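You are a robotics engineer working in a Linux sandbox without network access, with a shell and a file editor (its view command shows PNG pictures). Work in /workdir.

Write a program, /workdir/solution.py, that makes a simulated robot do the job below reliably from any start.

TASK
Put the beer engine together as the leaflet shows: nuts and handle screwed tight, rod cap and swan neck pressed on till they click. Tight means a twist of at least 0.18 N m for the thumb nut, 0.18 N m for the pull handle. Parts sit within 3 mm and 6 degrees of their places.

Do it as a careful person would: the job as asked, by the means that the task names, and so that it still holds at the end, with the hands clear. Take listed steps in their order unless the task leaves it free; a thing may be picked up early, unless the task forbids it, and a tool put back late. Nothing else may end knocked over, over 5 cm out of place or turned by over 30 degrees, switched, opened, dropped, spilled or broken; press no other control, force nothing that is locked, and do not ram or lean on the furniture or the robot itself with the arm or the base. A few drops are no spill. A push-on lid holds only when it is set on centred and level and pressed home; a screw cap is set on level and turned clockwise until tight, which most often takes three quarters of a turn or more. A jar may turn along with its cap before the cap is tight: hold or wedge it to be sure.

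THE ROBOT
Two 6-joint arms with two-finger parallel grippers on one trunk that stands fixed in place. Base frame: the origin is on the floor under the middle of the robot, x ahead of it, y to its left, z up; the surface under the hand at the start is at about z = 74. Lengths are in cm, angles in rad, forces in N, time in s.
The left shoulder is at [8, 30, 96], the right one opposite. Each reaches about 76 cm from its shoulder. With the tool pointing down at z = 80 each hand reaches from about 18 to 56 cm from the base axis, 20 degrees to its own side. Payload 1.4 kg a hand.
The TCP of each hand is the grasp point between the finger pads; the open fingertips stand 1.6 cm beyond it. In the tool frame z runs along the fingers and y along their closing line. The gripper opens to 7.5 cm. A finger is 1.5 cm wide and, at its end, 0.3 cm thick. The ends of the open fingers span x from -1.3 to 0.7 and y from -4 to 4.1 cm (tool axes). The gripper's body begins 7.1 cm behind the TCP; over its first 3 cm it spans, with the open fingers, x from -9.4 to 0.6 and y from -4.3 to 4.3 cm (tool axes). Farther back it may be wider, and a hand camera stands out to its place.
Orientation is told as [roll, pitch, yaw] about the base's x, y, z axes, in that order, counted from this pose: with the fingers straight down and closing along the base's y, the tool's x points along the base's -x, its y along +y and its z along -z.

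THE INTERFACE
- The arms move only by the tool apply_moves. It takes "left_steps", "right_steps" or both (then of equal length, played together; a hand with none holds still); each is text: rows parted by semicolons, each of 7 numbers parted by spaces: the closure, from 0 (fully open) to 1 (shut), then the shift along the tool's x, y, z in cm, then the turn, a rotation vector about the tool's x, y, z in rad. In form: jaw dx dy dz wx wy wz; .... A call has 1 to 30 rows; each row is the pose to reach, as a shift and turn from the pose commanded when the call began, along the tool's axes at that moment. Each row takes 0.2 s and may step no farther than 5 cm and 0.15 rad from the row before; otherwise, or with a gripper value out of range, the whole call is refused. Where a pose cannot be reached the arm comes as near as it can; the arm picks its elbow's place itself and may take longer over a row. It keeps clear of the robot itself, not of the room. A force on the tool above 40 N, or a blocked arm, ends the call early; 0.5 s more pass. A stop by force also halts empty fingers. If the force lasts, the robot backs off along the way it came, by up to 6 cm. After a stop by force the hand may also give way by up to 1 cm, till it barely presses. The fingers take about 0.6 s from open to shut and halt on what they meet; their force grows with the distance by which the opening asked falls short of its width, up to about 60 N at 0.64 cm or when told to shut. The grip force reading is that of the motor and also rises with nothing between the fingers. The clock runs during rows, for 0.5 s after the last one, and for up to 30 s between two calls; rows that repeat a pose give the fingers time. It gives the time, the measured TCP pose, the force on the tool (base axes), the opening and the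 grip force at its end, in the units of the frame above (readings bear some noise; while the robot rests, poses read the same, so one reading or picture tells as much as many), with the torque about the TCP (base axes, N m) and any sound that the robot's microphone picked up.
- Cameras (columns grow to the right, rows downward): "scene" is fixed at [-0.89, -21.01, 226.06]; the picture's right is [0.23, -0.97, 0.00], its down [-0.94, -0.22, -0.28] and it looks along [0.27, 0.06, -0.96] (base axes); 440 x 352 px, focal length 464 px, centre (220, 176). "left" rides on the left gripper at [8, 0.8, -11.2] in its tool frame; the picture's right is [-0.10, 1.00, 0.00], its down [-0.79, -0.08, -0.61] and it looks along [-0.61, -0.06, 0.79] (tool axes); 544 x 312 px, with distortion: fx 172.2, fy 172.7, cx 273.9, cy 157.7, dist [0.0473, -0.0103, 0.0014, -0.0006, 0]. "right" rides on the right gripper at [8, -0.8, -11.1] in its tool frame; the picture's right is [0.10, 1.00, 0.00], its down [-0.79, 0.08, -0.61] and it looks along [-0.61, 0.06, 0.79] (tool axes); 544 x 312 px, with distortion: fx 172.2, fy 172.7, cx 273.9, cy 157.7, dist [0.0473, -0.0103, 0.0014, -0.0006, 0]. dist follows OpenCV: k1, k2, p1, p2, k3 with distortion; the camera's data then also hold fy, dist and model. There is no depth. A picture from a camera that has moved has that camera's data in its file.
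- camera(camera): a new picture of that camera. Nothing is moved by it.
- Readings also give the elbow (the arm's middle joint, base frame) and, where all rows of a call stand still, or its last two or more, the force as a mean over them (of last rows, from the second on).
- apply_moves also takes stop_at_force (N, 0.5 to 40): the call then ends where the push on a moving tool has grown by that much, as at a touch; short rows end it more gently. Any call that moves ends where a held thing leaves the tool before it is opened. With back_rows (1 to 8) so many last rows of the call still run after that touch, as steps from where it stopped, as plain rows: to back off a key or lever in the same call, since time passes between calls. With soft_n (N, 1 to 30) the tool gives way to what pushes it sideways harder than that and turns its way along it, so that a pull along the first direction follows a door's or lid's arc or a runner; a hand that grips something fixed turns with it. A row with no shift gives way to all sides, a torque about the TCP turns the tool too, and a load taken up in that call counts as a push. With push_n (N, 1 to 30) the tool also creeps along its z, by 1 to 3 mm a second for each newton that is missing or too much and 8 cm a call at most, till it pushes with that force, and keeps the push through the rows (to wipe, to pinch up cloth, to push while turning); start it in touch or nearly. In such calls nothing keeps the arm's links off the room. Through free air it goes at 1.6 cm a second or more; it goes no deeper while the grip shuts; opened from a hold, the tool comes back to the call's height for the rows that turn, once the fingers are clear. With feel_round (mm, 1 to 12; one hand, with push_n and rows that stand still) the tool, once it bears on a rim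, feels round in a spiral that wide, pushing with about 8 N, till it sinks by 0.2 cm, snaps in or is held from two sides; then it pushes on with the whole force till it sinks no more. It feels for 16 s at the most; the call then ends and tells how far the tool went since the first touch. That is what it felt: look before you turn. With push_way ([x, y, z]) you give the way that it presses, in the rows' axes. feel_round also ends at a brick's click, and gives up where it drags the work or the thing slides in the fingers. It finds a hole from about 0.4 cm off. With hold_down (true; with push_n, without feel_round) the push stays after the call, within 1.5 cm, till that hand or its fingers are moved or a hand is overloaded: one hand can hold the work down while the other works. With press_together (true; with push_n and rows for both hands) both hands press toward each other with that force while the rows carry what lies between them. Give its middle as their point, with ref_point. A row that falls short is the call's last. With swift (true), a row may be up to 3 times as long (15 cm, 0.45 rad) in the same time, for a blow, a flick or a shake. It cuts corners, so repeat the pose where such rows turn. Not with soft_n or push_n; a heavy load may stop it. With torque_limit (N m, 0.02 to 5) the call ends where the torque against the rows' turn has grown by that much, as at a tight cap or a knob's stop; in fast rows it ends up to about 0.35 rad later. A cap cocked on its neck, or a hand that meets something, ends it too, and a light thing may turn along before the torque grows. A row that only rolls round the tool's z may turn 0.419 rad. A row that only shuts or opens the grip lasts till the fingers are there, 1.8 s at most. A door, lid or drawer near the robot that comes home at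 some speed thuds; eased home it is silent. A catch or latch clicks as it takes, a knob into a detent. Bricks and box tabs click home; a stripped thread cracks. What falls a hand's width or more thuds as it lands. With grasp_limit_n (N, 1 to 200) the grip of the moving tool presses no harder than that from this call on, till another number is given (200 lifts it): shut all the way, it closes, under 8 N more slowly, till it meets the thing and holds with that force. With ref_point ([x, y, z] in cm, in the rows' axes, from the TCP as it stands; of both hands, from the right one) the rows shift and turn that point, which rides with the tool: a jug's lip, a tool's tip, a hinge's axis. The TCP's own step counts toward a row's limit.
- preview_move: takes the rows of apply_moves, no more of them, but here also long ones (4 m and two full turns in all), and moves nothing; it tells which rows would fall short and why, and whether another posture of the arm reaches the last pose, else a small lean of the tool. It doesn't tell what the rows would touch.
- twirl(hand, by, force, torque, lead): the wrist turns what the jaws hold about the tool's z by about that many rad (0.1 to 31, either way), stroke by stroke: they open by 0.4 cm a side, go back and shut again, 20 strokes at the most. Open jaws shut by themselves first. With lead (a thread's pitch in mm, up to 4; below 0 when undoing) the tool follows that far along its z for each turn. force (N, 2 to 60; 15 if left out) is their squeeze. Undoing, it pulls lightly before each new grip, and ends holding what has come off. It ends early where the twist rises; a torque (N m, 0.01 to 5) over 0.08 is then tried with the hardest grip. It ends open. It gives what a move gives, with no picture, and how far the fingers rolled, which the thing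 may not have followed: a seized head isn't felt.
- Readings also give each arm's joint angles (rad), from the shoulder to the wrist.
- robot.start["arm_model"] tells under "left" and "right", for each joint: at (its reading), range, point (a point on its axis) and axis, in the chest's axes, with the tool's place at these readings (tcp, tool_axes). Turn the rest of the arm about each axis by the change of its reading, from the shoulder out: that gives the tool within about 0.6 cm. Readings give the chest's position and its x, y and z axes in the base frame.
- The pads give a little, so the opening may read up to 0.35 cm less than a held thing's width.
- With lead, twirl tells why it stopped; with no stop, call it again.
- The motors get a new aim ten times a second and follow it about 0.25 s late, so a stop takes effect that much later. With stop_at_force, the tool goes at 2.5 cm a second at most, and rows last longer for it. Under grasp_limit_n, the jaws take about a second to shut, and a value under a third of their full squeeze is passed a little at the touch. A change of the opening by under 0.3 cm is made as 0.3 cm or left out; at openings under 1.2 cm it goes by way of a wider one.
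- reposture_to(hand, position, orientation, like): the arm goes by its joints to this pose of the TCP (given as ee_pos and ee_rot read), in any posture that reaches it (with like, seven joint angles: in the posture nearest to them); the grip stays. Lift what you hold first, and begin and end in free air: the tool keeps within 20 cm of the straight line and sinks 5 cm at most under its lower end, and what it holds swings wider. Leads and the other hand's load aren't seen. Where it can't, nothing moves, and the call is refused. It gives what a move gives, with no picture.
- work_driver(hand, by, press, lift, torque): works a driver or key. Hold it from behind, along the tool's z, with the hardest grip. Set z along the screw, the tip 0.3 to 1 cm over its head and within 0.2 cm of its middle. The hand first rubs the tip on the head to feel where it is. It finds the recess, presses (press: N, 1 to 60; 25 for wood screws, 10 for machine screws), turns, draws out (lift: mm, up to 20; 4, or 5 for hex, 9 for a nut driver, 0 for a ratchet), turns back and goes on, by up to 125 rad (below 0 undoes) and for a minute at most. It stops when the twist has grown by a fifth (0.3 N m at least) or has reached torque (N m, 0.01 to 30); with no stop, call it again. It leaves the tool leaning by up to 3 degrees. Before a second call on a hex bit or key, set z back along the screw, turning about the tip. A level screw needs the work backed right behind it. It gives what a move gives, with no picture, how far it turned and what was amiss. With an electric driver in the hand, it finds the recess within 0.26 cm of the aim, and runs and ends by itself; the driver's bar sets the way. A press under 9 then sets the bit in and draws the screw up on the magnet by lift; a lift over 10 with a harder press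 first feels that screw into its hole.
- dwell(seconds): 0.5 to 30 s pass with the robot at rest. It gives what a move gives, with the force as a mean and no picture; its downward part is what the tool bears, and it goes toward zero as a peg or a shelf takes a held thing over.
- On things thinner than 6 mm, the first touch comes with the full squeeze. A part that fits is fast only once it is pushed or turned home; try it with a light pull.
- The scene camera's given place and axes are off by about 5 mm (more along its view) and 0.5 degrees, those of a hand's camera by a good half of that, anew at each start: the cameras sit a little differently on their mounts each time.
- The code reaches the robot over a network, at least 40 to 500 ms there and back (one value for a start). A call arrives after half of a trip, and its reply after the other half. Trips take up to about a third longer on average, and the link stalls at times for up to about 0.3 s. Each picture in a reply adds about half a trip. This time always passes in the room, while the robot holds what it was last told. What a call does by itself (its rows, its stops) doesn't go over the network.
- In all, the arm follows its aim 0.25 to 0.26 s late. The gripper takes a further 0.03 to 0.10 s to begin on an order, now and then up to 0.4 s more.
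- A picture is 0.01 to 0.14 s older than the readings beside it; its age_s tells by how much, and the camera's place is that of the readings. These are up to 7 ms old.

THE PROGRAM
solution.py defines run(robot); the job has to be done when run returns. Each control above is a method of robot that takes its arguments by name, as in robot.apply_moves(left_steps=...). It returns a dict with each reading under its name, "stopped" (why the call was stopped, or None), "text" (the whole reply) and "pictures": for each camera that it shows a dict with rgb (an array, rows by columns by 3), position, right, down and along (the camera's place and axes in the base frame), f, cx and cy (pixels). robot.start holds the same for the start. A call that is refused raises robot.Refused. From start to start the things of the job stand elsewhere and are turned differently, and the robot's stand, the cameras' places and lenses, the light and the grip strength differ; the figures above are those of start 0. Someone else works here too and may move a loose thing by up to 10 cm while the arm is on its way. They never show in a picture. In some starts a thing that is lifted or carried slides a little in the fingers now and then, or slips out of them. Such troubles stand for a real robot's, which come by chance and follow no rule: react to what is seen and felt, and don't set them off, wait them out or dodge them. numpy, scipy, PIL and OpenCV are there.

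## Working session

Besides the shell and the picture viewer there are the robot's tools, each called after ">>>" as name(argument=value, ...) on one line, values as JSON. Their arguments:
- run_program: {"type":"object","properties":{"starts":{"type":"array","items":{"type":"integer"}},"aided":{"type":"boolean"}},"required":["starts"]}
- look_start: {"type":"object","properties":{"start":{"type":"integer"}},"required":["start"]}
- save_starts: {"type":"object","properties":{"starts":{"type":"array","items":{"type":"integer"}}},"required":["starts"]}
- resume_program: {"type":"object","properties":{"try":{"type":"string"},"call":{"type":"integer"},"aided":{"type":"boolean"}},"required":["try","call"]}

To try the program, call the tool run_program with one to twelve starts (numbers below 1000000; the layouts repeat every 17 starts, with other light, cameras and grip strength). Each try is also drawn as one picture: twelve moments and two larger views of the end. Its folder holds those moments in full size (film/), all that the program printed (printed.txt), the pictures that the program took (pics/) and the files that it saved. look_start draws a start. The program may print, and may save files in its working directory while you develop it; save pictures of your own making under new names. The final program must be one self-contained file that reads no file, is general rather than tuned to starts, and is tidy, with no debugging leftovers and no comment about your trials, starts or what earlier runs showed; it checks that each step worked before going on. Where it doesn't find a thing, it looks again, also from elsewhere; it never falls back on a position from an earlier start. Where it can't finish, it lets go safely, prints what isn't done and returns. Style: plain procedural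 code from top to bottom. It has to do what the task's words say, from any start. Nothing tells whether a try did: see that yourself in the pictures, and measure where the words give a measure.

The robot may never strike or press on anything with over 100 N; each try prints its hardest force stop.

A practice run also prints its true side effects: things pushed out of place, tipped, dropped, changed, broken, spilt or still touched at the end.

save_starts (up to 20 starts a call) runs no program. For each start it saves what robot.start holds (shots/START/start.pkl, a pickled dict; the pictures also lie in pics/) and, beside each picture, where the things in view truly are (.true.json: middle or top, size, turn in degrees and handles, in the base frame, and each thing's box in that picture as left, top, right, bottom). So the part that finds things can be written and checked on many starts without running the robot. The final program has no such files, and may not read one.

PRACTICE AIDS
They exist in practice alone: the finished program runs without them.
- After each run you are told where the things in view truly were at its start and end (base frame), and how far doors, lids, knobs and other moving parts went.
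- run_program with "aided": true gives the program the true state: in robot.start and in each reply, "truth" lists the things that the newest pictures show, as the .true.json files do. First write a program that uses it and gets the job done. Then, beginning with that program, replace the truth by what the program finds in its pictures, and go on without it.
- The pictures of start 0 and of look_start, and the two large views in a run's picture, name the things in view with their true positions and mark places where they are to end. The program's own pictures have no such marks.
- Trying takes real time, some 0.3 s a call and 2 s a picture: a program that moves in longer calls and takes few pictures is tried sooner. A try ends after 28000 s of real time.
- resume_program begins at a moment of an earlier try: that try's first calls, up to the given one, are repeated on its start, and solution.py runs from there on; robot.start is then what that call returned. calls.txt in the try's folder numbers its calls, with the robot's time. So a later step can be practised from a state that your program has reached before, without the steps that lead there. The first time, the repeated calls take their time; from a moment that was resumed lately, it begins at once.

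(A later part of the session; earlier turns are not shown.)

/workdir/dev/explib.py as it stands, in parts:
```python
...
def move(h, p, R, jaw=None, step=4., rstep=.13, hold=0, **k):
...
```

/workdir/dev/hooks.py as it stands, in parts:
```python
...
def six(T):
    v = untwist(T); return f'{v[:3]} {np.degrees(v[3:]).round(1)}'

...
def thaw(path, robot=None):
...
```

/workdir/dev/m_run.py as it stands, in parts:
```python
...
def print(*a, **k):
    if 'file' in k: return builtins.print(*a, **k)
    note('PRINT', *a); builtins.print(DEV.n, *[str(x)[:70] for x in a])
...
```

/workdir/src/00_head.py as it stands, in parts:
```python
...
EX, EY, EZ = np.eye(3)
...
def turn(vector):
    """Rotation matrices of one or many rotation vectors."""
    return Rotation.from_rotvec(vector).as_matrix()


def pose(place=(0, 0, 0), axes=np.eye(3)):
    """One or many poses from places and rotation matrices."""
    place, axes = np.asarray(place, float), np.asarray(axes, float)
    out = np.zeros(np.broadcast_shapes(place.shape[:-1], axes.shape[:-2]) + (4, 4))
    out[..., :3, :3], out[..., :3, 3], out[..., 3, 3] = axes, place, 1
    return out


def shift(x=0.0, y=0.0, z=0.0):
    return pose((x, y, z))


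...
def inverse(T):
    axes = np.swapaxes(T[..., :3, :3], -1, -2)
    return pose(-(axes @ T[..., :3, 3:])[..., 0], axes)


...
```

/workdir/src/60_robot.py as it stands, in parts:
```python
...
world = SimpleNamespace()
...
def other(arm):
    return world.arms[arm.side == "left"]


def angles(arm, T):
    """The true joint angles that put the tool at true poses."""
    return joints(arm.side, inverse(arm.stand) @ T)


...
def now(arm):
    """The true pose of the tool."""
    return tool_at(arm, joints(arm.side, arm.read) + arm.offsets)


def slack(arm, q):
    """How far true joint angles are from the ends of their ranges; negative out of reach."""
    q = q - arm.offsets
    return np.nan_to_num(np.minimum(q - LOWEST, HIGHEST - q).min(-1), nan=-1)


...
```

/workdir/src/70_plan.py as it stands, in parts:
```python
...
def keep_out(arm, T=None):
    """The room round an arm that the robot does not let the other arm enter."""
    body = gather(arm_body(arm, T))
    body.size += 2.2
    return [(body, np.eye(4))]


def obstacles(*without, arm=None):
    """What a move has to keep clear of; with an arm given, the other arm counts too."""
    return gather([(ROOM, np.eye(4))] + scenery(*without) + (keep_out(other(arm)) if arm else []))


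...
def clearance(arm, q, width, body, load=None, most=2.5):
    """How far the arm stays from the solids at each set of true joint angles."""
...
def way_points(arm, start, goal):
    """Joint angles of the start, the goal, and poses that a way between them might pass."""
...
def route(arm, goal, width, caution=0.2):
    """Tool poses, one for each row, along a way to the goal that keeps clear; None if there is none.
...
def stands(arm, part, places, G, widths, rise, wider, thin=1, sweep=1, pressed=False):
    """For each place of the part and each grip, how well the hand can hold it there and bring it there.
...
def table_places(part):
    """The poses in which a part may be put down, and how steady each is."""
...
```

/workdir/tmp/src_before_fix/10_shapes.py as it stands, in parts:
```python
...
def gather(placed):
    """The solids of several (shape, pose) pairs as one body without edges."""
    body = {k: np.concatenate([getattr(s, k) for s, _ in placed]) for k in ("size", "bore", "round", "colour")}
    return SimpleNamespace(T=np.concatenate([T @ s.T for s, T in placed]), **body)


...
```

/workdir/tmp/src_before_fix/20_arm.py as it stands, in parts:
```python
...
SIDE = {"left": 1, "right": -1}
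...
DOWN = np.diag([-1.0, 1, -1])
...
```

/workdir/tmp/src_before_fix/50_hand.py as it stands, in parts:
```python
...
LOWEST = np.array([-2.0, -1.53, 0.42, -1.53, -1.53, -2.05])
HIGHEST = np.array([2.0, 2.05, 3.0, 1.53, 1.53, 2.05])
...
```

```bash
cd /workdir && cat dev/m_run.py dev/hooks.py dev/lib.py dev/ed.py; cat src/20_arm.py; ls runs/039_start12/ck | tail -30
```

```text
# dev main: RESUME=None or checkpoint glob
import builtins, resource
def print(*a, **k):
    if 'file' in k: return builtins.print(*a, **k)
    note('PRINT', *a); builtins.print(DEV.n, *[str(x)[:70] for x in a])
def rss(): return resource.getrusage(0).ru_maxrss // 1000, round(time.process_time())
def found_line(th):
    ts = DEV.truth.get(th.name) or [t for k, v in DEV.truth.items() if th.name in k for t in v]
    c = centre_of(th)[:3, 3] if th.kind else th.T[:3, 3]; e = ''
    if ts and th.name != 'leaflet':
        t = min(ts, key=lambda t: length((t['centre'] - c)[:2])); e = f"err {(c - t['centre']).round(1)} true tilt {t['tilt']} yaw {t['yaw']}"
    return f"{th.name} {c.round(1)} tilt {np.degrees(np.arccos(np.clip(th.T[2,2],-1,1))):.0f} yaw {np.degrees(heading(th.T)):.0f} merit {getattr(th,'merit',0):.2f} sure {th.sure} {e}"
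_find_things = find_things
def find_things(views):
    keep('survey', views=views); _find_things(views)
    for th in world.things: note('FOUND', found_line(th))
def _rank(r, views, part, poses):
    note('rank', len(views), found_line(part), np.array([f.merit for f in r]))
    if len(views) < 5:
        keep('v close ' + part.name, views=views, part=part); snap('close ' + part.name, views, centre_of(part)[:3, 3], max(3, .7 * part.kind.span.max()), [part])
    elif len(views) < 16: keep('resurvey', views=views, part=part)
wrap_fn('rank', _rank)
wrap_fn('find_at_seat', lambda r, part, step: note('ATSEAT', part.name, eng(r.T), f'score {r.score:.2f} merit {r.merit:.2f}', truth_of(part)))
wrap_fn('find_again', lambda r, part, step: note('AGAIN', found_line(part), 'placed', part.placed))
wrap_fn('find_large', lambda r, views, name, body: note('LARGE', name, f'{r.score:.2f}', r.T[:3, 3], round(np.degrees(heading(r.T)))))
_recover = recover
def recover(part, step):
    keep('trouble', k=[s is step for s in STEPS].index(True), part=part); _recover(part, step)
_insert = insert
def insert(part, step, move):
    k = [s is step for s in STEPS].index(True)
    keep(f'brought {k}', k=k, part=part); gap = _insert(part, step, move); note('SEATED', part.name, round(gap, 2), eng(part.T)); return gap
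def run(robot):
    try:
        first = 0
        if robot.start['t'] > 0:
            d = thaw(glob.glob('/workdir/runs/' + RESUME)[0], robot); first = d.get('k', 13)
            if 'part' in d:
                part, step = d['part'], STEPS[first]; part.sure = 'trouble' not in RESUME
                carry_out(step, part); first += 1
        else:
            keep_truth(robot.start); begin(robot)
            note('calibrated', len(world.sightings), 'engine', world.engine[:3, 3], np.degrees(heading(world.engine)), [(np.degrees(a.offsets), a.base[:3, 3]) for a in world.arms])
        for k in range(first, LAST + 1):
            keep(f'before {k}', k=k); note('STEP', k, STEPS[k].name, rss())
            carry_out(STEPS[k], next(t for t in world.things if t.name == STEPS[k].name and not t.placed))
        print('done')
    except Trouble as e:
        print('STOP', e)
    except Exception:
        note(traceback.format_exc()); builtins.print(traceback.format_exc().strip().split("\n")[-1][:150]); return
    clear_hands()


# ================================================================ DEV LAYER
import os, pickle, time, traceback, copy, glob
np.set_printoptions(precision=2, suppress=True, linewidth=200)
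DEV = SimpleNamespace(n=0, t=0, log=None, truth={}, t0=time.time(), snaps=0, quiet=False)
BOSS=[(57.4,-13),(52.5,16),(51.6,17.2),(63,8),(58.5,3),(62,-3),(57.5,8),(56.5,-2),(60,7),(62.5,-2),(57.5,3),(57,-13),(56,1),(57,7),(62.5,9),(62.5,-12),(62.5,-13)]

def note(*a):
    if DEV.log is None: DEV.log = open('log.txt', 'a')
    print(f'[{DEV.n} {DEV.t:.0f}s {time.time()-DEV.t0:.0f}r]', *a, file=DEV.log, flush=True)

def six(T):
    v = untwist(T); return f'{v[:3]} {np.degrees(v[3:]).round(1)}'

def eng(T):
    L = inverse(world.engine) @ T
    return f'{L[:3,3]} z{np.degrees(L[:2,2]).round(1)} yaw{np.degrees(heading(L)):.1f}'

def keep_truth(r):
    tr = r.get('truth') if isinstance(r, dict) else None
    if tr:
        tr = tr['things'] if isinstance(tr, dict) else tr
        DEV.last = tr
        for name in {t['name'] for t in tr}:
            new = [t for t in tr if t['name'] == name]
            old = DEV.truth.get(name, [])
            if name == 'thumb nut' and len(new) == 1 and old:
                old = sorted(old, key=lambda t: -length(np.array(t['centre']) - new[0]['centre']))
                if len(old) == 2 or length(np.array(old[0]['centre']) - new[0]['centre']) > 1: new = new + old[:1]
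            DEV.truth[name] = new

def truth_of(part):
    c = centre_of(part)[:3, 3]
    ts = [t for t in getattr(DEV, 'last', []) if t['name'] == part.name]
    if not ts: return ''
    t = min(ts, key=lambda t: length(t['centre'] - c))
    return f"est-true {c - t['centre']} true tilt {t['tilt']} yaw {t['yaw']} (est {np.degrees(heading(part.T)):.0f}) z {t['foot_top_z']}"

_call = call
def call(name, **a):
    r = _call(name, **a)
    DEV.n += 1; DEV.t = r.get('t', DEV.t); keep_truth(r)
    if name != 'camera':
        side = 'left' if 'left_steps' in a or a.get('hand') == 'left' else 'right'; arm = world.arms[side == 'right']
        opts = {k: v for k, v in a.items() if not k.endswith('_steps')}
        rows = a.get(side + '_steps', '').count(';') + 1
        extra = [l for l in r['text'].split('\n') if l.strip() and not l.startswith(('t:', 'left_', 'right_', 'chest')) and 'joints allow' not in l]
        if not DEV.quiet or r['stopped']:
            note('  .', side[0], rows, opts or '', 'at', (inverse(world.engine) @ now(arm))[:3, 3] if hasattr(world, 'engine') else '', 'F', arm.force.round().astype(int), 'w', arm.width, r['stopped'] or '', ' '.join(extra)[:260])
    return r

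_prepare = prepare
def prepare(picture):
    v = _prepare(picture); v.picture = picture; return v

def crop(view, focus, half, drawn=(), n=360):
    eye = view.T[:3, 3]; d = unit(focus - eye); r = unit(np.cross(d, EZ)); dn = np.cross(d, r); D = length(focus - eye)
    g = np.linspace(-half, half, n); P = focus + g[None, :, None] * r + g[:, None, None] * dn
    uv = project(view, P).astype('f4')
    im = cv2.remap(view.picture['rgb'][:, :, ::-1], uv[..., 0], uv[..., 1], cv2.INTER_LANCZOS4)
    im = np.ascontiguousarray((255 * (im / 255.) ** .7).astype('u1'))
    for k, (body, T, cov) in enumerate(drawn):
        _, pts, _, _ = seen_edges(view, body, T, cov)
        for p in pts:
            w = (p - eye) * D / ((p - eye) @ d); u, v = (np.array([w @ r, w @ dn]) / half + 1) / 2 * (n - 1)
            if 0 <= u < n - 1 and 0 <= v < n - 1: im[int(v):int(v)+2, int(u):int(u)+2] = [(0, 255, 0), (0, 255, 255), (255, 0, 255), (255, 255, 0)][k % 4]
    return im

def snap(tag, views, focus, half, things=()):
    os.makedirs('snaps', exist_ok=True)
    ims = [crop(v, focus, half, [(BASE, world.engine, cover(v, BASE)) if t is BASE else (t.shape, t.T, cover(v, t)) for t in things if t is not None]) for v in views]
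    im = np.ascontiguousarray(np.hstack(ims)); cv2.putText(im, f'{DEV.n} {tag}', (3, 13), 0, .45, (0, 255, 0), 1)
    DEV.snaps += 1
    cv2.imwrite(f'snaps/{DEV.n:04d}_{DEV.snaps%10}_{tag.replace(" ", "_")}.jpg', im, [1, 92])

def freeze(obj):
    class P(pickle.Pickler):
        def persistent_id(self, o):
            return ids.get(id(o))
    ids = {id(world.robot): ('robot',), id(BASE): ('BASE',), id(PEG_BOARD): ('PEG_BOARD',), id(PARTS_BLOCK): ('PARTS_BLOCK',)}
    for name, k in KINDS.items(): ids[id(k)] = ('kind', name); ids[id(k.shape)] = ('shape', name)
    def gather_views(o):
        if isinstance(o, (list, tuple)): [gather_views(x) for x in o]
        elif isinstance(o, dict): [gather_views(x) for x in o.values()]
        elif hasattr(o, 'slant'):
            for f in ('rgb', 'gx', 'gy', 'slant'): ids[id(getattr(o, f))] = ('none',)
    gather_views(obj); gather_views(list(vars(world).values()))
    import io; b = io.BytesIO(); P(b).dump(obj); return b.getvalue()

def thaw(path, robot=None):
    class U(pickle.Unpickler):
        def persistent_load(self, k):
            return {'robot': lambda: robot, 'none': lambda: None, 'kind': lambda: KINDS[k[1]], 'shape': lambda: KINDS[k[1]].shape}.get(k[0], lambda: globals()[k[0]])()
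    d = U(open(path, 'rb')).load()
    vars(world).clear(); vars(world).update(d['world']); DEV.n = d['n']; DEV.truth = d.get('truth', {}); DEV.last = d.get('last', [])
    def mend(o):
        if isinstance(o, (list, tuple)): [mend(x) for x in o]
        elif isinstance(o, dict): [mend(x) for x in o.values()]
        elif hasattr(o, 'slant') and o.slant is None:
            v = _prepare(o.picture)
            for f in ('rgb', 'gx', 'gy', 'slant'): setattr(o, f, getattr(v, f))
    vars(world).setdefault('chance', np.random.default_rng(0)); vars(world).setdefault('clicked', False); vars(world).setdefault('table', table_top((17, -76), (100, 76)))
    for t in world.things:
        if getattr(t, 'kind', None): t.shape = t.kind.shape
    for a in world.arms:
        for k, v in dict(synced=9, bearing=0, way_back=None).items(): vars(a).setdefault(k, v)
        a.balls = hand_balls(a.mount)
    for t in world.things:
        for k, v in dict(failures=[], doubts=0, sure=True, score=.3, lift=(getattr(t, 'sunk', 0) + 2.5) * EZ, lean=.025 if getattr(t, 'sunk', 0) else .008).items(): vars(t).setdefault(k, v)
    mend(d); return d

def keep(tag, **extra):
    os.makedirs('ck', exist_ok=True)
    open(f'ck/{DEV.n:04d}_{tag.replace(" ", "_")}.pkl', 'wb').write(freeze(dict(world=vars(world), n=DEV.n, truth=DEV.truth, last=getattr(DEV, 'last', []), **extra)))

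def true_T(t):
    n=t['name']; c=np.array(t['centre'],float); R=spin(EZ,t['yaw']*DEG)
    if n not in KINDS: return pose((c[0],c[1],74))@R
    k=KINDS[n]
    if n=='pivot pin': R=R@SIDEWAYS
    elif t['tilt']>20: R=R@spin(EY,-t['tilt']*DEG)
    return pose(c)@R@pose(-k.middle)

def things_of(truth):
    out=[]
    for t in truth:
        k=KINDS.get(t['name'])
        out.append(new_thing(t['name'],k.shape if k else {'peg board':PEG_BOARD,'parts block':PARTS_BLOCK}.get(t['name']) or shape([],unseen=box(-t['size'][0]/2,t['size'][0]/2,-t['size'][1]/2,t['size'][1]/2,0,t['size'][2],GLASS)),true_T(t)))
        sunk={'swan neck':1.8,'pull handle':1.4}.get(t['name'],0)
        if sunk: out[-1].lift=(sunk+2.5)*EZ; out[-1].lean=.025
    return out

def wrap_fn(name, after):
    if name not in globals(): return
    f = globals()[name]
    def g(*a, **k):
        r = f(*a, **k); after(r, *a, **k); return r
    globals()[name] = g

def _sight(r, view, part, *a, **k):
    note('sight', part.name, f'score {r.score:.2f}', r.counts, 'x', r.x.round(1), 'stand', (view.arm.stand @ inverse(view.arm.base))[:3, 3], truth_of(part))
    snap('sight ' + part.name, [view], centre_of(part)[:3, 3], max(2.5, .7 * part.kind.span.max()), [part])
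    keep('v sight ' + part.name, views=[view], part=part)
wrap_fn('sight', _sight)
wrap_fn('sight_engine', lambda r, view: note('engine seen', view.arm.side, None if r is None else six(inverse(view.T) @ r)))

def _load(r, part, views, *a):
    view = views[0]
    if len(views) > 1: return
    note('load', part.name, f'score {r.score:.2f}', r.counts, 'x', r.x, truth_of(part))
    snap('load ' + part.name, [view], centre_of(part)[:3, 3], max(2.5, .7 * part.kind.span.max()), [part])
    keep('v load ' + part.name, views=[view], part=part)
wrap_fn('find_in_hand', _load)

def _measure(r, arm, support=None, *a, **k):
    part = arm.load
    if k.get('afresh') and hasattr(DEV, 'G'): note('INHAND', part.name, six(pose((part.in_hand @ pose(part.kind.middle))[:3, 3] - (inverse(DEV.G) @ pose(part.kind.middle))[:3, 3], (part.in_hand @ DEV.G)[:3, :3])))
    note('measure', part.name, eng(part.T), 'scores', r.scores, r.counts, 'x', np.abs(r.x[:24]).reshape(4, 6).max(1).round(1), truth_of(part), ('| sup ' + eng(support.T)) if support else '')
    snap('measure ' + part.name, r.views, part.T[:3, 3], max(4, .55 * part.kind.span[:2].max()), [part, BASE, support])
    keep('v measure ' + part.name, views=r.views, part=part, support=support)
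wrap_fn('measure', _measure)

def _plan(m, part, *a, **k):
    T = inverse(world.engine) @ m.place @ m.G; DEV.G = m.G
    note('PLAN', part.name, m.arm.side, f'score {m.score:.2f} final {m.final} width {m.width} tilt {np.degrees(np.arccos(np.clip(-T[2,2],-1,1))):.0f} az {np.degrees(np.arctan2(-T[0,2],T[1,2])):.0f} G', m.G[:3, 3])
wrap_fn('plan_move', _plan)

def _seat(r, part):
    note('CHECK', part.name, eng(part.T), 'scores', r.scores, truth_of(part))
    snap('check ' + part.name, r.views, centre_of(part)[:3, 3], max(4, .6 * part.kind.span.max()), [part, BASE])
    keep('v check ' + part.name, views=r.views, part=part)
wrap_fn('check_seat', _seat)

_play = play_rows
def play_rows(arm, aims, jaws=None, **o):
    before = arm.aim; r = _play(arm, aims, jaws, **o)
    with open('moves.txt', 'a') as f:
        print(DEV.n, int(arm.side == 'right'), int(arm.load is not None), len(aims), *np.r_[joints(arm.side, np.concatenate([before[None], aims])[-2]), joints(arm.side, arm.aim), joints(arm.side, arm.read), arm.force, arm.torque].round(5), file=f)
    return r
# offline: src + hooks
import glob,pickle,json,time,sys
for f in sorted(glob.glob('/workdir/src/*.py')): exec(compile(open(f).read(),f,'exec'))
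exec(open('/workdir/dev/hooks.py').read())
note=lambda *a: print(*a)
keep=lambda *a,**k: None
def mosaic(ims,cols,out='/workdir/tmp/a.png'):
    h=max(i.shape[0] for i in ims);w=max(i.shape[1] for i in ims)
    ims=[cv2.copyMakeBorder(i,0,h-i.shape[0],0,w-i.shape[1],0) for i in ims]
    while len(ims)%cols: ims.append(np.zeros_like(ims[0]))
    cv2.imwrite(out,np.vstack([np.hstack(ims[i:i+cols]) for i in range(0,len(ims),cols)]))
def sub(path, old, new, count=1):
    path=path if path.startswith('/') else '/workdir/'+path
    s=open(path).read(); assert old in s, (path, old); open(path,'w').write(s.replace(old,new,count))
def put(path, name, new):
    """replace top-level def name by new text"""
    import re
    path=path if path.startswith('/') else '/workdir/'+path
    s=open(path).read(); m=re.search(r'^def '+name+r'\(.*?(?=^\S|\Z)',s[:],re.S|re.M) 
    a=m.start(); m2=re.search(r'^[^\s)]',s[a+4:].split('\n',1)[1],re.M); head=a+4+len(s[a+4:].split('\n',1)[0])+1
    b=head+m2.start() if m2 else len(s)
    open(path,'w').write(s[:a]+(new.strip('\n')+('\n\n\n' if m2 else '\n') if new.strip() else '')+s[b:])


# ---------------------------------------------------------------- the arms' kinematics

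SIDE = {"left": 1, "right": -1}
UPPER, FORE, WRIST, HAND, CRANK, ELBOW = 26.4, 25.226, 7.4, 16.62, 4.4, 0.24
DOWN = np.diag([-1.0, 1, -1])
JOINT_AXES = (EZ, EY, EY, EY, -EX, EZ)


def joints(hand, T):
    """Joint angles for one or many tool poses, all counted as on the right arm; NaN out of reach."""
    x, y, z = T[..., :3, 0], T[..., :3, 1], T[..., :3, 2]
    wrist = T[..., :3, 3] - CRANK * x - HAND * z - (6, 30 * SIDE[hand], 96)
    swing = np.arctan2(wrist[..., 1], wrist[..., 0])
    outward = np.stack([np.cos(swing), np.sin(swing), 0 * swing], -1)
    dip = np.arctan2(np.sum(z * outward, -1), z[..., 2]) % (2 * np.pi)
    lean = np.arcsin(np.clip(np.sum(z * np.cross(EZ, outward), -1), -1, 1))
    far, high = length(wrist[..., :2]) - 2 - WRIST * np.sin(dip), wrist[..., 2] - WRIST * np.cos(dip)
    cos = (far ** 2 + high ** 2 - UPPER ** 2 - FORE ** 2) / (2 * UPPER * FORE)
    bend = np.arccos(np.where(np.abs(cos) <= 1, cos, np.nan))
    lift = np.arctan2(far, high) - np.arctan2(FORE * np.sin(bend), UPPER + FORE * cos)
    below = outward * np.cos(dip)[..., None] - np.multiply.outer(np.sin(dip), EZ)
    roll = np.arctan2(-np.sum(y * below, -1), np.sum(x * below, -1))
    return np.stack([swing, lift, bend + ELBOW, dip - lift - bend - ELBOW, lean, roll], -1)


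def links(hand, q):
    """The frames after each joint, and last the tool's, for one or many sets of joint angles."""
    forearm = FORE * np.array([-np.sin(ELBOW), 0, np.cos(ELBOW)])
    offsets = [(6, 30 * SIDE[hand], 96), (2, 0, 0), (0, 0, UPPER), forearm, (0, 0, WRIST), (0, 0, 0)]
    frames, T = [], np.eye(4)
    for offset, axis, angle in zip(offsets, JOINT_AXES, np.moveaxis(q, -1, 0)):
        T = T @ pose(offset) @ spin(axis, angle)
        frames.append(T)
    return frames + [T @ shift(CRANK, 0, HAND)]
0438_v_measure_inlet_poppet.pkl
0446_v_measure_inlet_poppet.pkl
0456_v_measure_inlet_poppet.pkl
0459_v_measure_inlet_poppet.pkl
0468_v_measure_inlet_poppet.pkl
0471_v_measure_inlet_poppet.pkl
0474_v_measure_inlet_poppet.pkl
0484_v_measure_inlet_poppet.pkl
0495_v_measure_inlet_poppet.pkl
0498_v_measure_inlet_poppet.pkl
0501_v_measure_inlet_poppet.pkl
0511_v_measure_inlet_poppet.pkl
0522_v_measure_inlet_poppet.pkl
0525_v_measure_inlet_poppet.pkl
0535_v_measure_inlet_poppet.pkl
0546_v_measure_inlet_poppet.pkl
0549_trouble.pkl
0549_v_measure_inlet_poppet.pkl
0551_trouble.pkl
0551_v_load_inlet_poppet.pkl
0552_trouble.pkl
0552_v_load_inlet_poppet.pkl
0553_trouble.pkl
0553_v_load_inlet_poppet.pkl
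0554_trouble.pkl
0554_v_load_inlet_poppet.pkl
0555_trouble.pkl
0555_v_load_inlet_poppet.pkl
0556_v_load_inlet_poppet.pkl
0557_v_load_inlet_poppet.pkl
```

```bash
cd /workdir && grep -n -i "trouble\|lay_aside\|put_down" runs/039_start12/log.txt | cut -c1-200 | tail -20; cat runs/039_start12/printed.txt | tail -14; grep -A12 "clip" runs/039_start9/log.txt | cut -c1-220 | tail -32
```

```text
146 sealing ring: the sealing ring is not on its seat
162 inlet poppet: the inlet poppet is not where it was
390 inlet poppet: the inlet poppet does not find its way in
549 inlet poppet: the inlet poppet does not find its way in
551 inlet poppet: no clear way for the left arm
552 inlet poppet: no clear way for the left arm
553 inlet poppet: no clear way for the left arm
554 inlet poppet: no clear way for the left arm
555 inlet poppet: no clear way for the left arm
556 inlet poppet: no clear way for the left arm
556 STOP the inlet poppet could not be fitted
557 clearing the hands: no clear way for the left arm
[64 143s 426r] engine seen left [-0.38 -0.12 -0.39] [-0.6  0.   0.3]
--
[145 248s 557r] STEP 13 clip
[145 248s 558r] PLAN pump clip right score 0.17 final True width 6.86 tilt 40 az -0 G [-0.   -2.3   3.31]
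[146 255s 563r]   . r 19  at [49.61 -2.69  6.79] F [-9  3  2] w 7.5  
[147 255s 564r] sight pump clip score 0.58 [137] x [ 0.5 -0.7 -0.9  0.1  0.   0.   0.3] stand [-0.22  0.32  0.28] est-true [-0.24 -0.21  0.01] true tilt 0 yaw -145.0 (est -146) z [74.0, 82.4]
[148 256s 565r]   . r 1  at [49.79 -2.57  6.65] F [-6  3  0] w 7.5  
[149 256s 565r] sight pump clip score 0.49 [135] x [-0.3 -0.2  0.2 -0.1  0.   0.5 -0.9 -1.1  0.7 -0.1] stand [-0.16  0.36  0.22] est-true [-0.27 -0.23  0.01] true tilt 0 yaw -145.0 (est -146) z [74.0, 82.4]
[150 258s 566r]   . r 3  at [50.2  -2.45  4.1 ] F [-2  2  0] w 7.5  
[151 258s 567r] sight pump clip score 0.44 [128] x [-0.4  0.4  0.1 -0.1  0.   0.1 -0.2  0.1  0.3 -0.  -0.1  0.7 -0.4] stand [-0.14  0.33  0.15] est-true [-0.28 -0.21  0.01] true tilt 0 yaw -145.0 (est -146) z [74.0, 82.4
[152 259s 568r]   . r 3  at [50.41 -2.27  3.4 ] F [-3  2  1] w 7.5  
[153 261s 569r]   . r 1 {'grasp_limit_n': 40} at [50.39 -2.22  3.33] F [0 0 1] w 6.7  
[154 262s 570r]   . r 3  at [50.34 -2.44  5.53] F [ 0  0 -3] w 6.7  
[155 262s 571r] load pump clip score 0.52 [103] x [-0.15 -0.39  0.45  0.05  0.38  0.27  0.3 ] est-true [-0.09 -0.37  0.07] true tilt 0 yaw -145.0 (est -146) z [76.1, 84.5]
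[156 267s 577r]   . r 19  at [ 8.69 -2.67 23.38] F [-8 -3 -4] w 6.7  
[157 269s 579r]   . l 5  at [-8.4  -2.86 22.83] F [ 2 -1 -2] w 7.46  
[158 269s 580r] load pump clip score 0.53 [103] x [-0.06 -0.1   0.18  0.06  0.34  0.08  0.13] est-true [ 0.85 -0.16 -0.16] true tilt 1 yaw -88.0 (est -90) z [94.2, 102.7]
[160 269s 581r] engine seen right [ 0.08 -0.11 -0.26] [-0.2  0.2 -0.1]
[160 269s 581r] engine seen left [-0.28 -0.13 -0.17] [0.  0.1 0.3]
[160 269s 582r] INHAND pump clip [ 0.22 -0.08 -0.51] [-0.6 -0.7  0. ]
[160 269s 582r] measure pump clip [ 8.57 -1.04 20.39] z[ 0.5 -1.4] yaw1.0 scores [0.48 0.45 0.41 0.4 ] [477  95 534  89] x [0.1 0.2 0.2 0. ] est-true [-0.03 -0.11  0.16] true tilt 1 yaw -89.0 (est -89) z [94.2, 102.7] 
[162 269s 584r] measure pump clip [ 8.56 -1.05 20.38] z[ 0.5 -1.4] yaw1.4 scores [0.48 0.45 0.41 0.4 ] [477  95 534  89] x [0.1 0.1 0.  0. ] est-true [-0.04 -0.1   0.16] true tilt 1 yaw -89.0 (est -88) z [94.2, 102.7] 
[164 269s 585r] measure pump clip [ 8.56 -1.06 20.39] z[ 0.5 -1.5] yaw1.6 scores [0.48 0.45 0.41 0.41] [477  95 536  88] x [0.1 0.1 0.  0. ] est-true [-0.05 -0.1   0.16] true tilt 1 yaw -89.0 (est -88) z [94.2, 102.7] 
[165 269s 587r] load pump clip score 0.46 [95] x [ 0.08  0.02 -0.19 -0.04 -0.03 -0.07 -0.15] est-true [-0.08 -0.1   0.17] true tilt 1 yaw -89.0 (est -88) z [94.2, 102.7]
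[166 276s 591r]   . r 17  at [  4.53 -29.05   5.04] F [ 4  2 -1] w 6.7  
[167 277s 592r]   . r 2  at [  4.48 -28.98   3.6 ] F [-2 -1  0] w 6.7  
[168 278s 592r]   . r 1  at [  4.33 -28.85   3.46] F [-2 -1  1] w 6.7  
[169 279s 593r]   . r 2  at [  4.   -28.95   3.25] F [-1 -2  5] w 6.7  
[170 280s 594r]   . r 1  at [  4.14 -28.99   2.98] F [-2 -1  0] w 7.5  
[171 281s 595r]   . r 4  at [  6.19 -28.23   5.61] F [ 0 -1 -2] w 7.5  
[172 285s 597r]   . l 14  at [-40.62 -37.72  31.93] F [2 0 2] w 7.46  
[173 290s 601r]   . r 25  at [ 35.31 -38.11  32.02] F [0 0 1] w 7.5  
```

```bash
cd /workdir && for s in 2 7 11; do grep "measure pump clip" runs/039_start$s/log.txt | tail -1 | cut -c1-240; done; cat > tmp/t1.py <<'E'
exec(open('/workdir/dev/lib.py').read())
d=thaw('/workdir/runs/039_start12/ck/0552_trouble.pkl'); part=d['part']; move=part.move; arm=move.arm
places, steady = table_places(part)
score, tools, backs = stands(move.arm, part, places, inverse(part.in_hand)[None], np.array([move.width]), 2.5 * EZ, 1.2, 3)
best=(score*steady).argmax(); print(score.ravel().round(2)[score.ravel()>0], best, six(tools[best,0]))
goal=shift(z=2)@tools[best,0]
body,q=obstacles(arm=arm),way_points(arm,now(arm),goal)
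print('slack',slack(arm,q[:2]),'gap',clearance(arm,q[:2],arm.width,body,arm.load), clearance(arm,q[:2],arm.width,gather(keep_out(other(arm)))))
print(route(arm,goal,arm.width) is None)
o=other(arm); print(six(now(o)), six(now(arm)))
goal = pose((24, 38 * SIDE[o.side], 106), turn(0.4 * SIDE[o.side] * EZ) @ turn(-0.3 * EY) @ DOWN)
body,q=obstacles(arm=o),way_points(o,now(o),goal)
print('slack',slack(o,q[:2]),'gap',clearance(o,q[:2],o.width,body,o.load), clearance(o,q[:2],o.width,gather(keep_out(other(o)))))
print(route(o,goal,o.width) is None)
print(q[0], [(t.name, t.T[:3,3].round()) for t in world.things])
E
OMP_NUM_THREADS=1 python3 tmp/t1.py; cat dev/sum.py; grep -h "measure" runs/038_start*/log.txt | head -3
```

```text
[161 280s 629r] measure pump clip [ 8.46 -1.02 19.99] z[0.6 1.9] yaw-0.8 scores [0.61 0.43 0.41 0.36] [337 120 517  96] x [0.2 0.1 0.1 0. ] est-true [-0.06  0.23  0.01] true tilt 0 yaw -91.0 (est -91) z [94.0, 102.4] 
[159 268s 592r] measure pump clip [ 8.9  -0.54 20.17] z[-0.7  0.6] yaw2.4 scores [0.52 0.44 0.4  0.32] [614 116 501  92] x [0.2 0.1 0.2 0. ] est-true [0.32 0.28 0.08] true tilt 1 yaw -88.0 (est -87) z [94.0, 102.6] 
[203 339s 669r] measure pump clip [ 8.4  -0.42 20.08] z[-0.2  0.4] yaw1.5 scores [0.55 0.53 0.43 0.43] [708 122 514  68] x [0.3 0.4 0.1 0. ] est-true [ 0.24 -0.14 -0.02] true tilt 1 yaw -90.0 (est -88) z [94.1, 102.6] 
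[1.02 0.78 1.02 1.03 1.04 1.04 1.   1.   1.04 1.04 1.04 1.03 1.02 0.79 1.04 0.84 1.02 1.04 1.05 1.05 1.04 1.03 1.03 1.03 1.05 1.05 1.05 1.03 1.01 0.81 0.72 1.05 1.04 1.04 0.94 0.75 0.73] 76 [ 35.   -15.31  77.22] [ 95.4  94.9 -47.1]
slack [0.73 0.97] gap [ 1.63 -4.19] [ 2.5  -4.19]
True
[ 48.27 -15.08  85.82] [ 15.2 106.3 -11.5] [56.83 -1.95 82.77] [ 84.9 101.9 -42.5]
slack [ 0.82 -0.11] gap [2.22 2.5 ] [2.5 2.5]
True
[ 0.43  0.43  2.16 -0.67 -0.73  0.24] [('parts block', array([48., 36., 74.])), ('swan neck', array([52., 30., 74.])), ('peg board', array([ 47., -32.,  74.])), ('sealing ring', array([57., -3., 76.])), ('pull handle', array([ 49., -40.,  76.])), ('pivot pin', array([ 49., -34.,  77.])), ('leaflet', array([75., 33., 74.])), ('tin', array([ 87., -52.,  74.])), ('cylinder head', array([ 33., -30.,  74.])), ('drip catcher', array([27., 16., 74.])), ('pump clip', array([ 49., -15.,  74.])), ('piston', array([42., 20., 74.])), ('thumb nut', array([ 58., -21.,  74.])), ('thumb nut', array([46., 10., 74.])), ('gland bush', array([33., 39., 74.])), ('rod cap', array([35., 32., 74.])), ('inlet poppet', array([57., -3., 80.])), ('rocker arm', array([ 42., -50.,  74.])), ('pump cylinder', array([63., 25., 74.]))]
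#!/usr/bin/env python3
# sum.py run : one line per step
import sys,glob,re
r=sys.argv[1].split(':')
for run in sorted(glob.glob(f'/workdir/runs/{int(r[0]):03d}_'+(f'start{r[1]}' if len(r)>1 else '*'))):
    out=[];cur=None
    for l in open(run+'/log.txt'):
        m=re.match(r'\[(\d+) (\d+)s \d+r\] (.*)',l)
        if not m: continue
        t=m[3]
        if t.startswith('STEP'): cur=dict(k=t.split()[1],n=m[1],m=0,p='',t=0,h=''); out.append(cur)
        if not cur: continue
        if t.startswith('measure'): cur['m']+=1
        if t.startswith('PLAN'): cur['p']+=re.search(r' (l|r)(eft|ight) ',t)[1]
        if t.startswith('PRINT') and 'done' not in t: cur['t']+=1
        h=re.search(r'heard: (\w+)',t)
        if h and h[1]!='snap': cur['h']+='/'+h[1]
    print(run.split('_')[-1],' '.join(f"{c['k']}@{c['n']}:{c['p']}{c['m']}{'!'*c['t']}{c['h']}" for c in out))
[77 140s 162r] measure sealing ring [ 0.11 -0.04  5.52] z[ 5.5 -7. ] yaw30.5 scores [0.5  0.48 0.48 0.44] [616  84 871  72] x [0.2 0.3 0.  0. ] est-true [ 0.15 -0.43 -0.13] true tilt 9 yaw 126.0 (est -59) z [79.1, 80.6] 
[80 144s 168r] measure sealing ring [ 0.12 -0.26  4.47] z[ 5.8 -7.6] yaw29.9 scores [0.47 0.5  0.49 0.51] [522  86 855  72] x [0.2 0.2 0.  0. ] est-true [ 0.13 -0.45 -0.18] true tilt 10 yaw 126.0 (est -60) z [78.1, 79.7] 
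[86 150s 178r] measure sealing ring [ 0.14 -0.23  3.59] z[ 6.9 -6.7] yaw30.3 scores [0.46 0.46 0.49 0.45] [461  76 817  67] x [0.1 0.2 0.  0. ] est-true [ 0.17 -0.47 -0.26] true tilt 8 yaw 126.0 (est -59) z [77.4, 78.8] 
```

```bash
cd /workdir && grep -n "LOWEST\b" src/*.py | head -3; cat >> tmp/t1.py <<'E'
print(angles(o,goal), o.offsets, six(o.stand), six(o.base), LOWEST, HIGHEST)
for p in [(24,38,106),(27,39,106),(28,40,107),(26,40,108)]:
  for t in (0.3,0.2,0.1):
    goal = pose((p[0], p[1] * SIDE[o.side], p[2]), turn(0.4 * SIDE[o.side] * EZ) @ turn(-t * EY) @ DOWN); print(p,t,angles(o,goal), slack(o,angles(o,goal)))
E
OMP_NUM_THREADS=1 python3 tmp/t1.py | tail -13; sed -n 1,60p src/50_hand.py
```

```text
src/50_hand.py:6:LOWEST = np.array([-2.0, -1.53, 0.42, -1.53, -1.53, -2.05])
src/60_robot.py:47:    return np.nan_to_num(np.minimum(q - LOWEST, HIGHEST - q).min(-1), nan=-1)
[-0.54  0.11  1.12  1.63  0.04 -0.16] [ 0.01  0.    0.   -0.01 -0.01  0.02] [-2.85  1.25 -2.98] [-0.4 -0.3 -0.4] [-0.18 -0.57  0.24] [0. 0. 0.] [-2.   -1.53  0.42 -1.53 -1.53 -2.05] [2.   2.05 3.   1.53 1.53 2.05]
(24, 38, 106) 0.3 [-0.54  0.11  1.12  1.63  0.04 -0.16] -0.10965048001118949
(24, 38, 106) 0.2 [-0.53  0.23  0.98  1.76  0.03 -0.16] -0.24476728791022762
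(24, 38, 106) 0.1 [-0.52  0.35  0.81  1.91  0.01 -0.15] -0.388109363568073
(27, 39, 106) 0.3 [-0.52  0.25  0.95  1.66  0.03 -0.14] -0.143494044478075
(27, 39, 106) 0.2 [-0.51  0.4   0.74  1.83  0.02 -0.14] -0.31400394953940713
(27, 39, 106) 0.1 [-0.51  0.61  0.38  2.08  0.01 -0.13] -0.5604632736805526
(28, 40, 107) 0.3 [-0.53  0.37  0.73  1.76  0.04 -0.15] -0.24531095555265203
(28, 40, 107) 0.2 [-0.52   nan   nan   nan  0.02 -0.15] -1.0
(28, 40, 107) 0.1 [-0.52   nan   nan   nan  0.01 -0.15] -1.0
(26, 40, 108) 0.3 [-0.56  0.33  0.75  1.8   0.05 -0.19] -0.2756273087299621
(26, 40, 108) 0.2 [-0.56  0.55  0.37  2.05  0.03 -0.18] -0.5322782122188399
(26, 40, 108) 0.1 [-0.55   nan   nan   nan  0.02 -0.18] -1.0


# ---------------------------------------------------------------- the hands

OPEN = 7.5
LOWEST = np.array([-2.0, -1.53, 0.42, -1.53, -1.53, -2.05])
HIGHEST = np.array([2.0, 2.05, 3.0, 1.53, 1.53, 2.05])
LIMBS = {1: [(0, 0, z, 4.2) for z in (9, 15, 21, 26)],
         2: [(-4, 0, 2, 4)] + [(-6, 0, z, 3.8) for z in (6, 11, 16, 20.5, 24.5)],
         3: [(0, 0, 3, 3.6), (0, 0, 7.4, 3.2), (-3.5, 0, 7.4, 3.3), (-7, 0, 7.4, 3.3)]}


def finger_section(z):
    """Front, back and thickness of a finger at this place along the tool's z."""
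    levels = (-7, -5, -4, -2, -0.8, 1.55)
    return (np.interp(z, levels, (0.65, 0.65, 0.65, 0.65, 0.65, 0.47)),
            np.interp(z, levels, (-9.4, -5.5, -4.37, -3.1, -2.32, -0.59)),
            np.interp(z, levels, (2.3, 2.29, 1.86, 1.0, 0.61, 0.36)))


def finger_room(z):
    """Like finger_section, for the room that a finger needs, which is more than shows of it."""
    levels = (-6.3, -5.3, -4.7, -4, -3.25, -2.6, -1.6, 0.3, 1.55)
    return (np.interp(z, levels, (1.0, 1.0, 1.0, 0.9, 0.8, 0.8, 0.68, 0.65, 0.5)),
            np.interp(z, levels, (-9.4, -9.3, -7.8, -6.4, -5.2, -4.5, -3.5, -1.8, -0.7)),
            np.interp(z, levels, (2.5, 2.5, 2.45, 1.9, 1.7, 1.6, 0.85, 0.5, 0.36)))


def hand_balls(mount):
    """Balls that fill a hand, as x, y, z, radius and the side that they go to when the jaws open."""
    rows, z = [], 1.4
    while z > -6.3:
        front, back, thick = finger_room(z)
        r = thick / 2
        spots = np.linspace(back + 1.15 * r, front - r, int((front - back - thick) / (1.4 * r)) + 2)
        rows += [(x, side * r, z, r, side) for x in spots for side in (-1, 1)]
        z -= 1.25 * r
    rows += [(x, y, -8.05, 1.85, 0) for x in np.linspace(-7.8, -0.7, 5) for y in np.linspace(-2.9, 2.9, 4)]
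    rows += [(-4.4, 0, z, 3.3, 0) for z in (-12, -15, -18)]
    camera = mount[:3, 3] - 0.9 * mount[:3, 2]
    rows += [(*camera, 1.5, 0)] + [(*(camera + s * ((-2, 0, -13) - camera)), 0.8, 0) for s in (0.25, 0.45, 0.65)]
    return np.array(rows)


def hand_solids(width, mount):
    solids = box(-9.4, 0.65, -4.4, 4.4, -6, -10, BLACK) + disc(3, -20, -10, BLACK, shift(-4.4))
    levels = (1.6, 0.8, 0, -1, -2, -3, -4, -5, -6)
    for side in (-1, 1):
        for z0, z1 in zip(levels, levels[1:]):
            front, back, thick = finger_section(z1)
            solids += box(back, front, side * width / 2, side * (width / 2 + thick), z0, z1, BLACK)
    camera = mount @ shift(z=-1.2)
    return solids + box(-1.1, 1.1, -1.1, 1.1, -1, 1, BLACK, camera) + pipe([camera[:3, 3], (-2, 0, -13)], 0.5, BLACK)


def finger_shape(width):
    """The edges of the fingers that the hand's own camera sees."""
    marks = []
    for side in (-1, 1):
        outer = [(x, side * (width / 2 + thick), z) for x, thick, z in
```

```bash
cd /workdir && grep "measure inlet\|engine seen" runs/039_start12/log.txt | tail -48 | cut -c1-175 | awk 'NR<8 || NR%4==0 || /engine/'; cat > tmp/t2.py <<'E'
exec(open('/workdir/dev/lib.py').read())
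for f in sorted(glob.glob('/workdir/runs/039_start12/ck/*measure_inlet*'))[::4]:
    d=thaw(f); print(f[-35:-30], [ (now(a)-a.base@inverse(a.stand)@now(a))[:3,3] for a in world.arms])
E
OMP_NUM_THREADS=1 python3 tmp/t2.py
```

```text
[267 438s 759r] measure inlet poppet [-0.15  0.05  3.76] z[-0.2  0.1] yaw15.0 scores [0.51 0.21 0.46 0.06] [431  69 370  65] x [0.1 0.1 0.1 0. ] est-true [-0.16 -0.07 -0.11] t
[270 440s 762r] measure inlet poppet [0.03 0.03 3.99] z[-0.2  0.1] yaw14.9 scores [0.53 0.2  0.44 0.05] [440  69 370  66] x [0.1 0.1 0.1 0. ] est-true [-0.08 -0.04 -0.08] true
[277 447s 768r] measure inlet poppet [0.35 0.07 3.18] z[-0.8 -0.1] yaw14.6 scores [0.5  0.21 0.46 0.11] [401  58 351  53] x [0.2 0.1 0.  0. ] est-true [-0.14 -0.04 -0.2 ] true
[286 455s 777r] measure inlet poppet [0.37 0.09 3.25] z[-1.1 -0.1] yaw14.8 scores [0.51 0.23 0.45 0.11] [403  60 353  56] x [0.1 0.1 0.1 0. ] est-true [-0.13  0.04 -0.13] true
[289 457s 780r] measure inlet poppet [ 0.1  -0.07  3.85] z[0.  0.3] yaw15.3 scores [0.52 0.25 0.44 0.05] [430  68 370  66] x [0.1 0.1 0.1 0. ] est-true [-0.07 -0.02 -0.13] tru
[299 466s 790r] measure inlet poppet [0.34 0.08 3.27] z[-0.8  0.1] yaw14.6 scores [0.52 0.23 0.45 0.12] [412  60 353  55] x [0.1 0.1 0.  0. ] est-true [-0.13  0.06 -0.1 ] true
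[302 468s 794r] measure inlet poppet [ 0.14 -0.    3.89] z[-0.2  0.4] yaw15.0 scores [0.53 0.23 0.46 0.02] [429  68 366  65] x [0.1 0.1 0.  0. ] est-true [-0.1  -0.05 -0.09] t
[305 471s 796r] measure inlet poppet [ 0.05 -0.08  3.88] z[-0.2  0. ] yaw15.0 scores [0.53 0.24 0.45 0.04] [433  68 370  65] x [0.1 0.1 0.1 0. ] est-true [-0.09 -0.06 -0.09] t
[330 493s 822r] measure inlet poppet [0.35 0.05 3.26] z[-1.  -0.1] yaw14.3 scores [0.51 0.22 0.45 0.11] [406  60 354  55] x [0.1 0.1 0.  0. ] est-true [-0.06 -0.04 -0.11] true
[364 523s 854r] measure inlet poppet [0.36 0.07 3.23] z[-1.4 -0.2] yaw14.1 scores [0.5  0.23 0.45 0.12] [403  60 353  54] x [0.2 0.1 0.  0. ] est-true [-0.14  0.06 -0.14] true
[390 545s 879r] measure inlet poppet [0.01 0.04 3.89] z[-0.4  0.4] yaw14.9 scores [0.52 0.25 0.44 0.07] [435  68 370  65] x [0.  0.  0.1 0. ] est-true [-0.06 -0.02 -0.08] true
[397 549s 886r] engine seen left [-0.24 -0.07  0.09] [0.3 0.2 0.3]
[397 549s 886r] engine seen right [ 0.12  0.04 -0.14] [ 0.1 -0.3 -0. ]
[400 551s 889r] measure inlet poppet [-0.03 -0.06  3.91] z[ 0.4 -0. ] yaw10.2 scores [0.47 0.24 0.45 0.11] [410  69 369  66] x [0.1 0.2 0.  0. ] est-true [-0.07 -0.09 -0.06] t
[421 569s 911r] measure inlet poppet [0.36 0.   3.29] z[-0.7 -0. ] yaw9.6 scores [0.43 0.23 0.46 0.1 ] [360  60 348  54] x [0.2 0.1 0.1 0. ] est-true [-0.11 -0.06 -0.09] true 
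[438 583s 927r] measure inlet poppet [-0.06  0.05  3.71] z[-0.   0.2] yaw10.2 scores [0.45 0.25 0.46 0.11] [394  68 362  66] x [0.1 0.2 0.1 0. ] est-true [-0.06 -0.05 -0.07] t
[468 609s 959r] measure inlet poppet [0.37 0.05 3.28] z[-1.  -0.1] yaw9.7 scores [0.45 0.23 0.45 0.11] [372  60 349  54] x [0.1 0.1 0.  0. ] est-true [-0.06  0.04 -0.1 ] true 
[495 631s 988r] measure inlet poppet [0.39 0.05 3.23] z[-1.6 -0.6] yaw9.6 scores [0.41 0.2  0.45 0.07] [372  60 349  54] x [0.1 0.1 0.  0. ] est-true [-0.07 -0.07 -0.05] true 
[522 654s 1014r] measure inlet poppet [0.4  0.06 3.26] z[-1.8  0.9] yaw9.6 scores [0.43 0.21 0.43 0.09] [372  58 350  55] x [0.1 0.7 0.1 0. ] est-true [-0.03  0.03 -0.02] true
[549 677s 1042r] measure inlet poppet [-0.04 -0.04  3.65] z[-0.2  0.4] yaw10.2 scores [0.44 0.27 0.34 0.12] [401  68 368  67] x [0.1 0.3 0.1 0. ] est-true [-0.04 -0.18 -0.12] Traceback (most recent call last):
  File "/workdir/tmp/t2.py", line 3, in <module>
    d=thaw(f); print(f[-35:-30], [ (now(a)-a.base@inverse(a.stand)@now(a))[:3,3] for a in world.arms])
  File "<string>", line 111, in thaw
  File "<string>", line 99, in mend
  File "<string>", line 98, in mend
  File "<string>", line 101, in mend
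  File "/workdir/src/30_vision.py", line 11, in prepare
    tone = 16 * np.sqrt(smoothed(picture["rgb"]))
                        ~~~~~~~~^^^^^^^^^^^^^^^^
  File "/workdir/src/30_vision.py", line 6, in smoothed
    return cv2.GaussianBlur(rgb.astype("f4"), (0, 0), 0.7) + 8
                            ^^^^^^^^^^
AttributeError: 'NoneType' object has no attribute 'astype'
```

```bash
cd /workdir && cat > tmp/t3.py <<'E'
import glob,re,collections,numpy as np
D=collections.defaultdict(list)
for run in sorted(glob.glob('runs/038_*')+glob.glob('runs/039_*')):
    prev=''
    for l in open(run+'/log.txt'):
        if ' measure ' in l and 'INHAND' in prev:
            m=re.search(r'measure (\w+ ?\w*) \[.*scores \[(.*?)\] \[(.*?)\]',l); s=[float(x) for x in m[2].split()]; c=[int(x) for x in m[3].split()]; h=len(s)//2
            D[m[1]].append(f"{s[1]*100:.0f}/{s[h+1]*100:.0f}"+(f"({c[1]},{c[h+1]})" if min(c[1],c[h+1])<25 else ''))
        prev=l
for k,v in D.items(): print(k,*v)
E
python3 tmp/t3.py
```

```text
sealing ring 48/44 47/52 46/42 46/56 45/41 54/36 36/49 43/31 58/50 48/55 50/37 44/45 49/54 45/19
inlet poppet 39/34 45/50 42/49 49/36 24/5 31/10 41/39 47/37 47/30 36/28
pump cylinder 23/46 45/23 25/33
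piston 64/58 56/53 72/62
cylinder head 50/39 71/36 61/56
thumb nut 69/40 61/28 46/35 35/36 43/20 39/49
gland bush 30/49 52/20 55/28
rocker arm 55/45 64/41 65/45 52/22 47/28 53/51
rod cap 44/20(27,19) 44/45(32,23) 38/39(30,19)
pivot pin 24/43 37/46 57/49
drip catcher 70/44 42/25 36/43 37/53
swan neck 35/41 33/37 37/51 31/32 36/30 35/33 42/25
pump clip 40/47 36/49 55/38 40/35 43/38 45/40
pull handle 44/48 46/46 53/51 62/42
```

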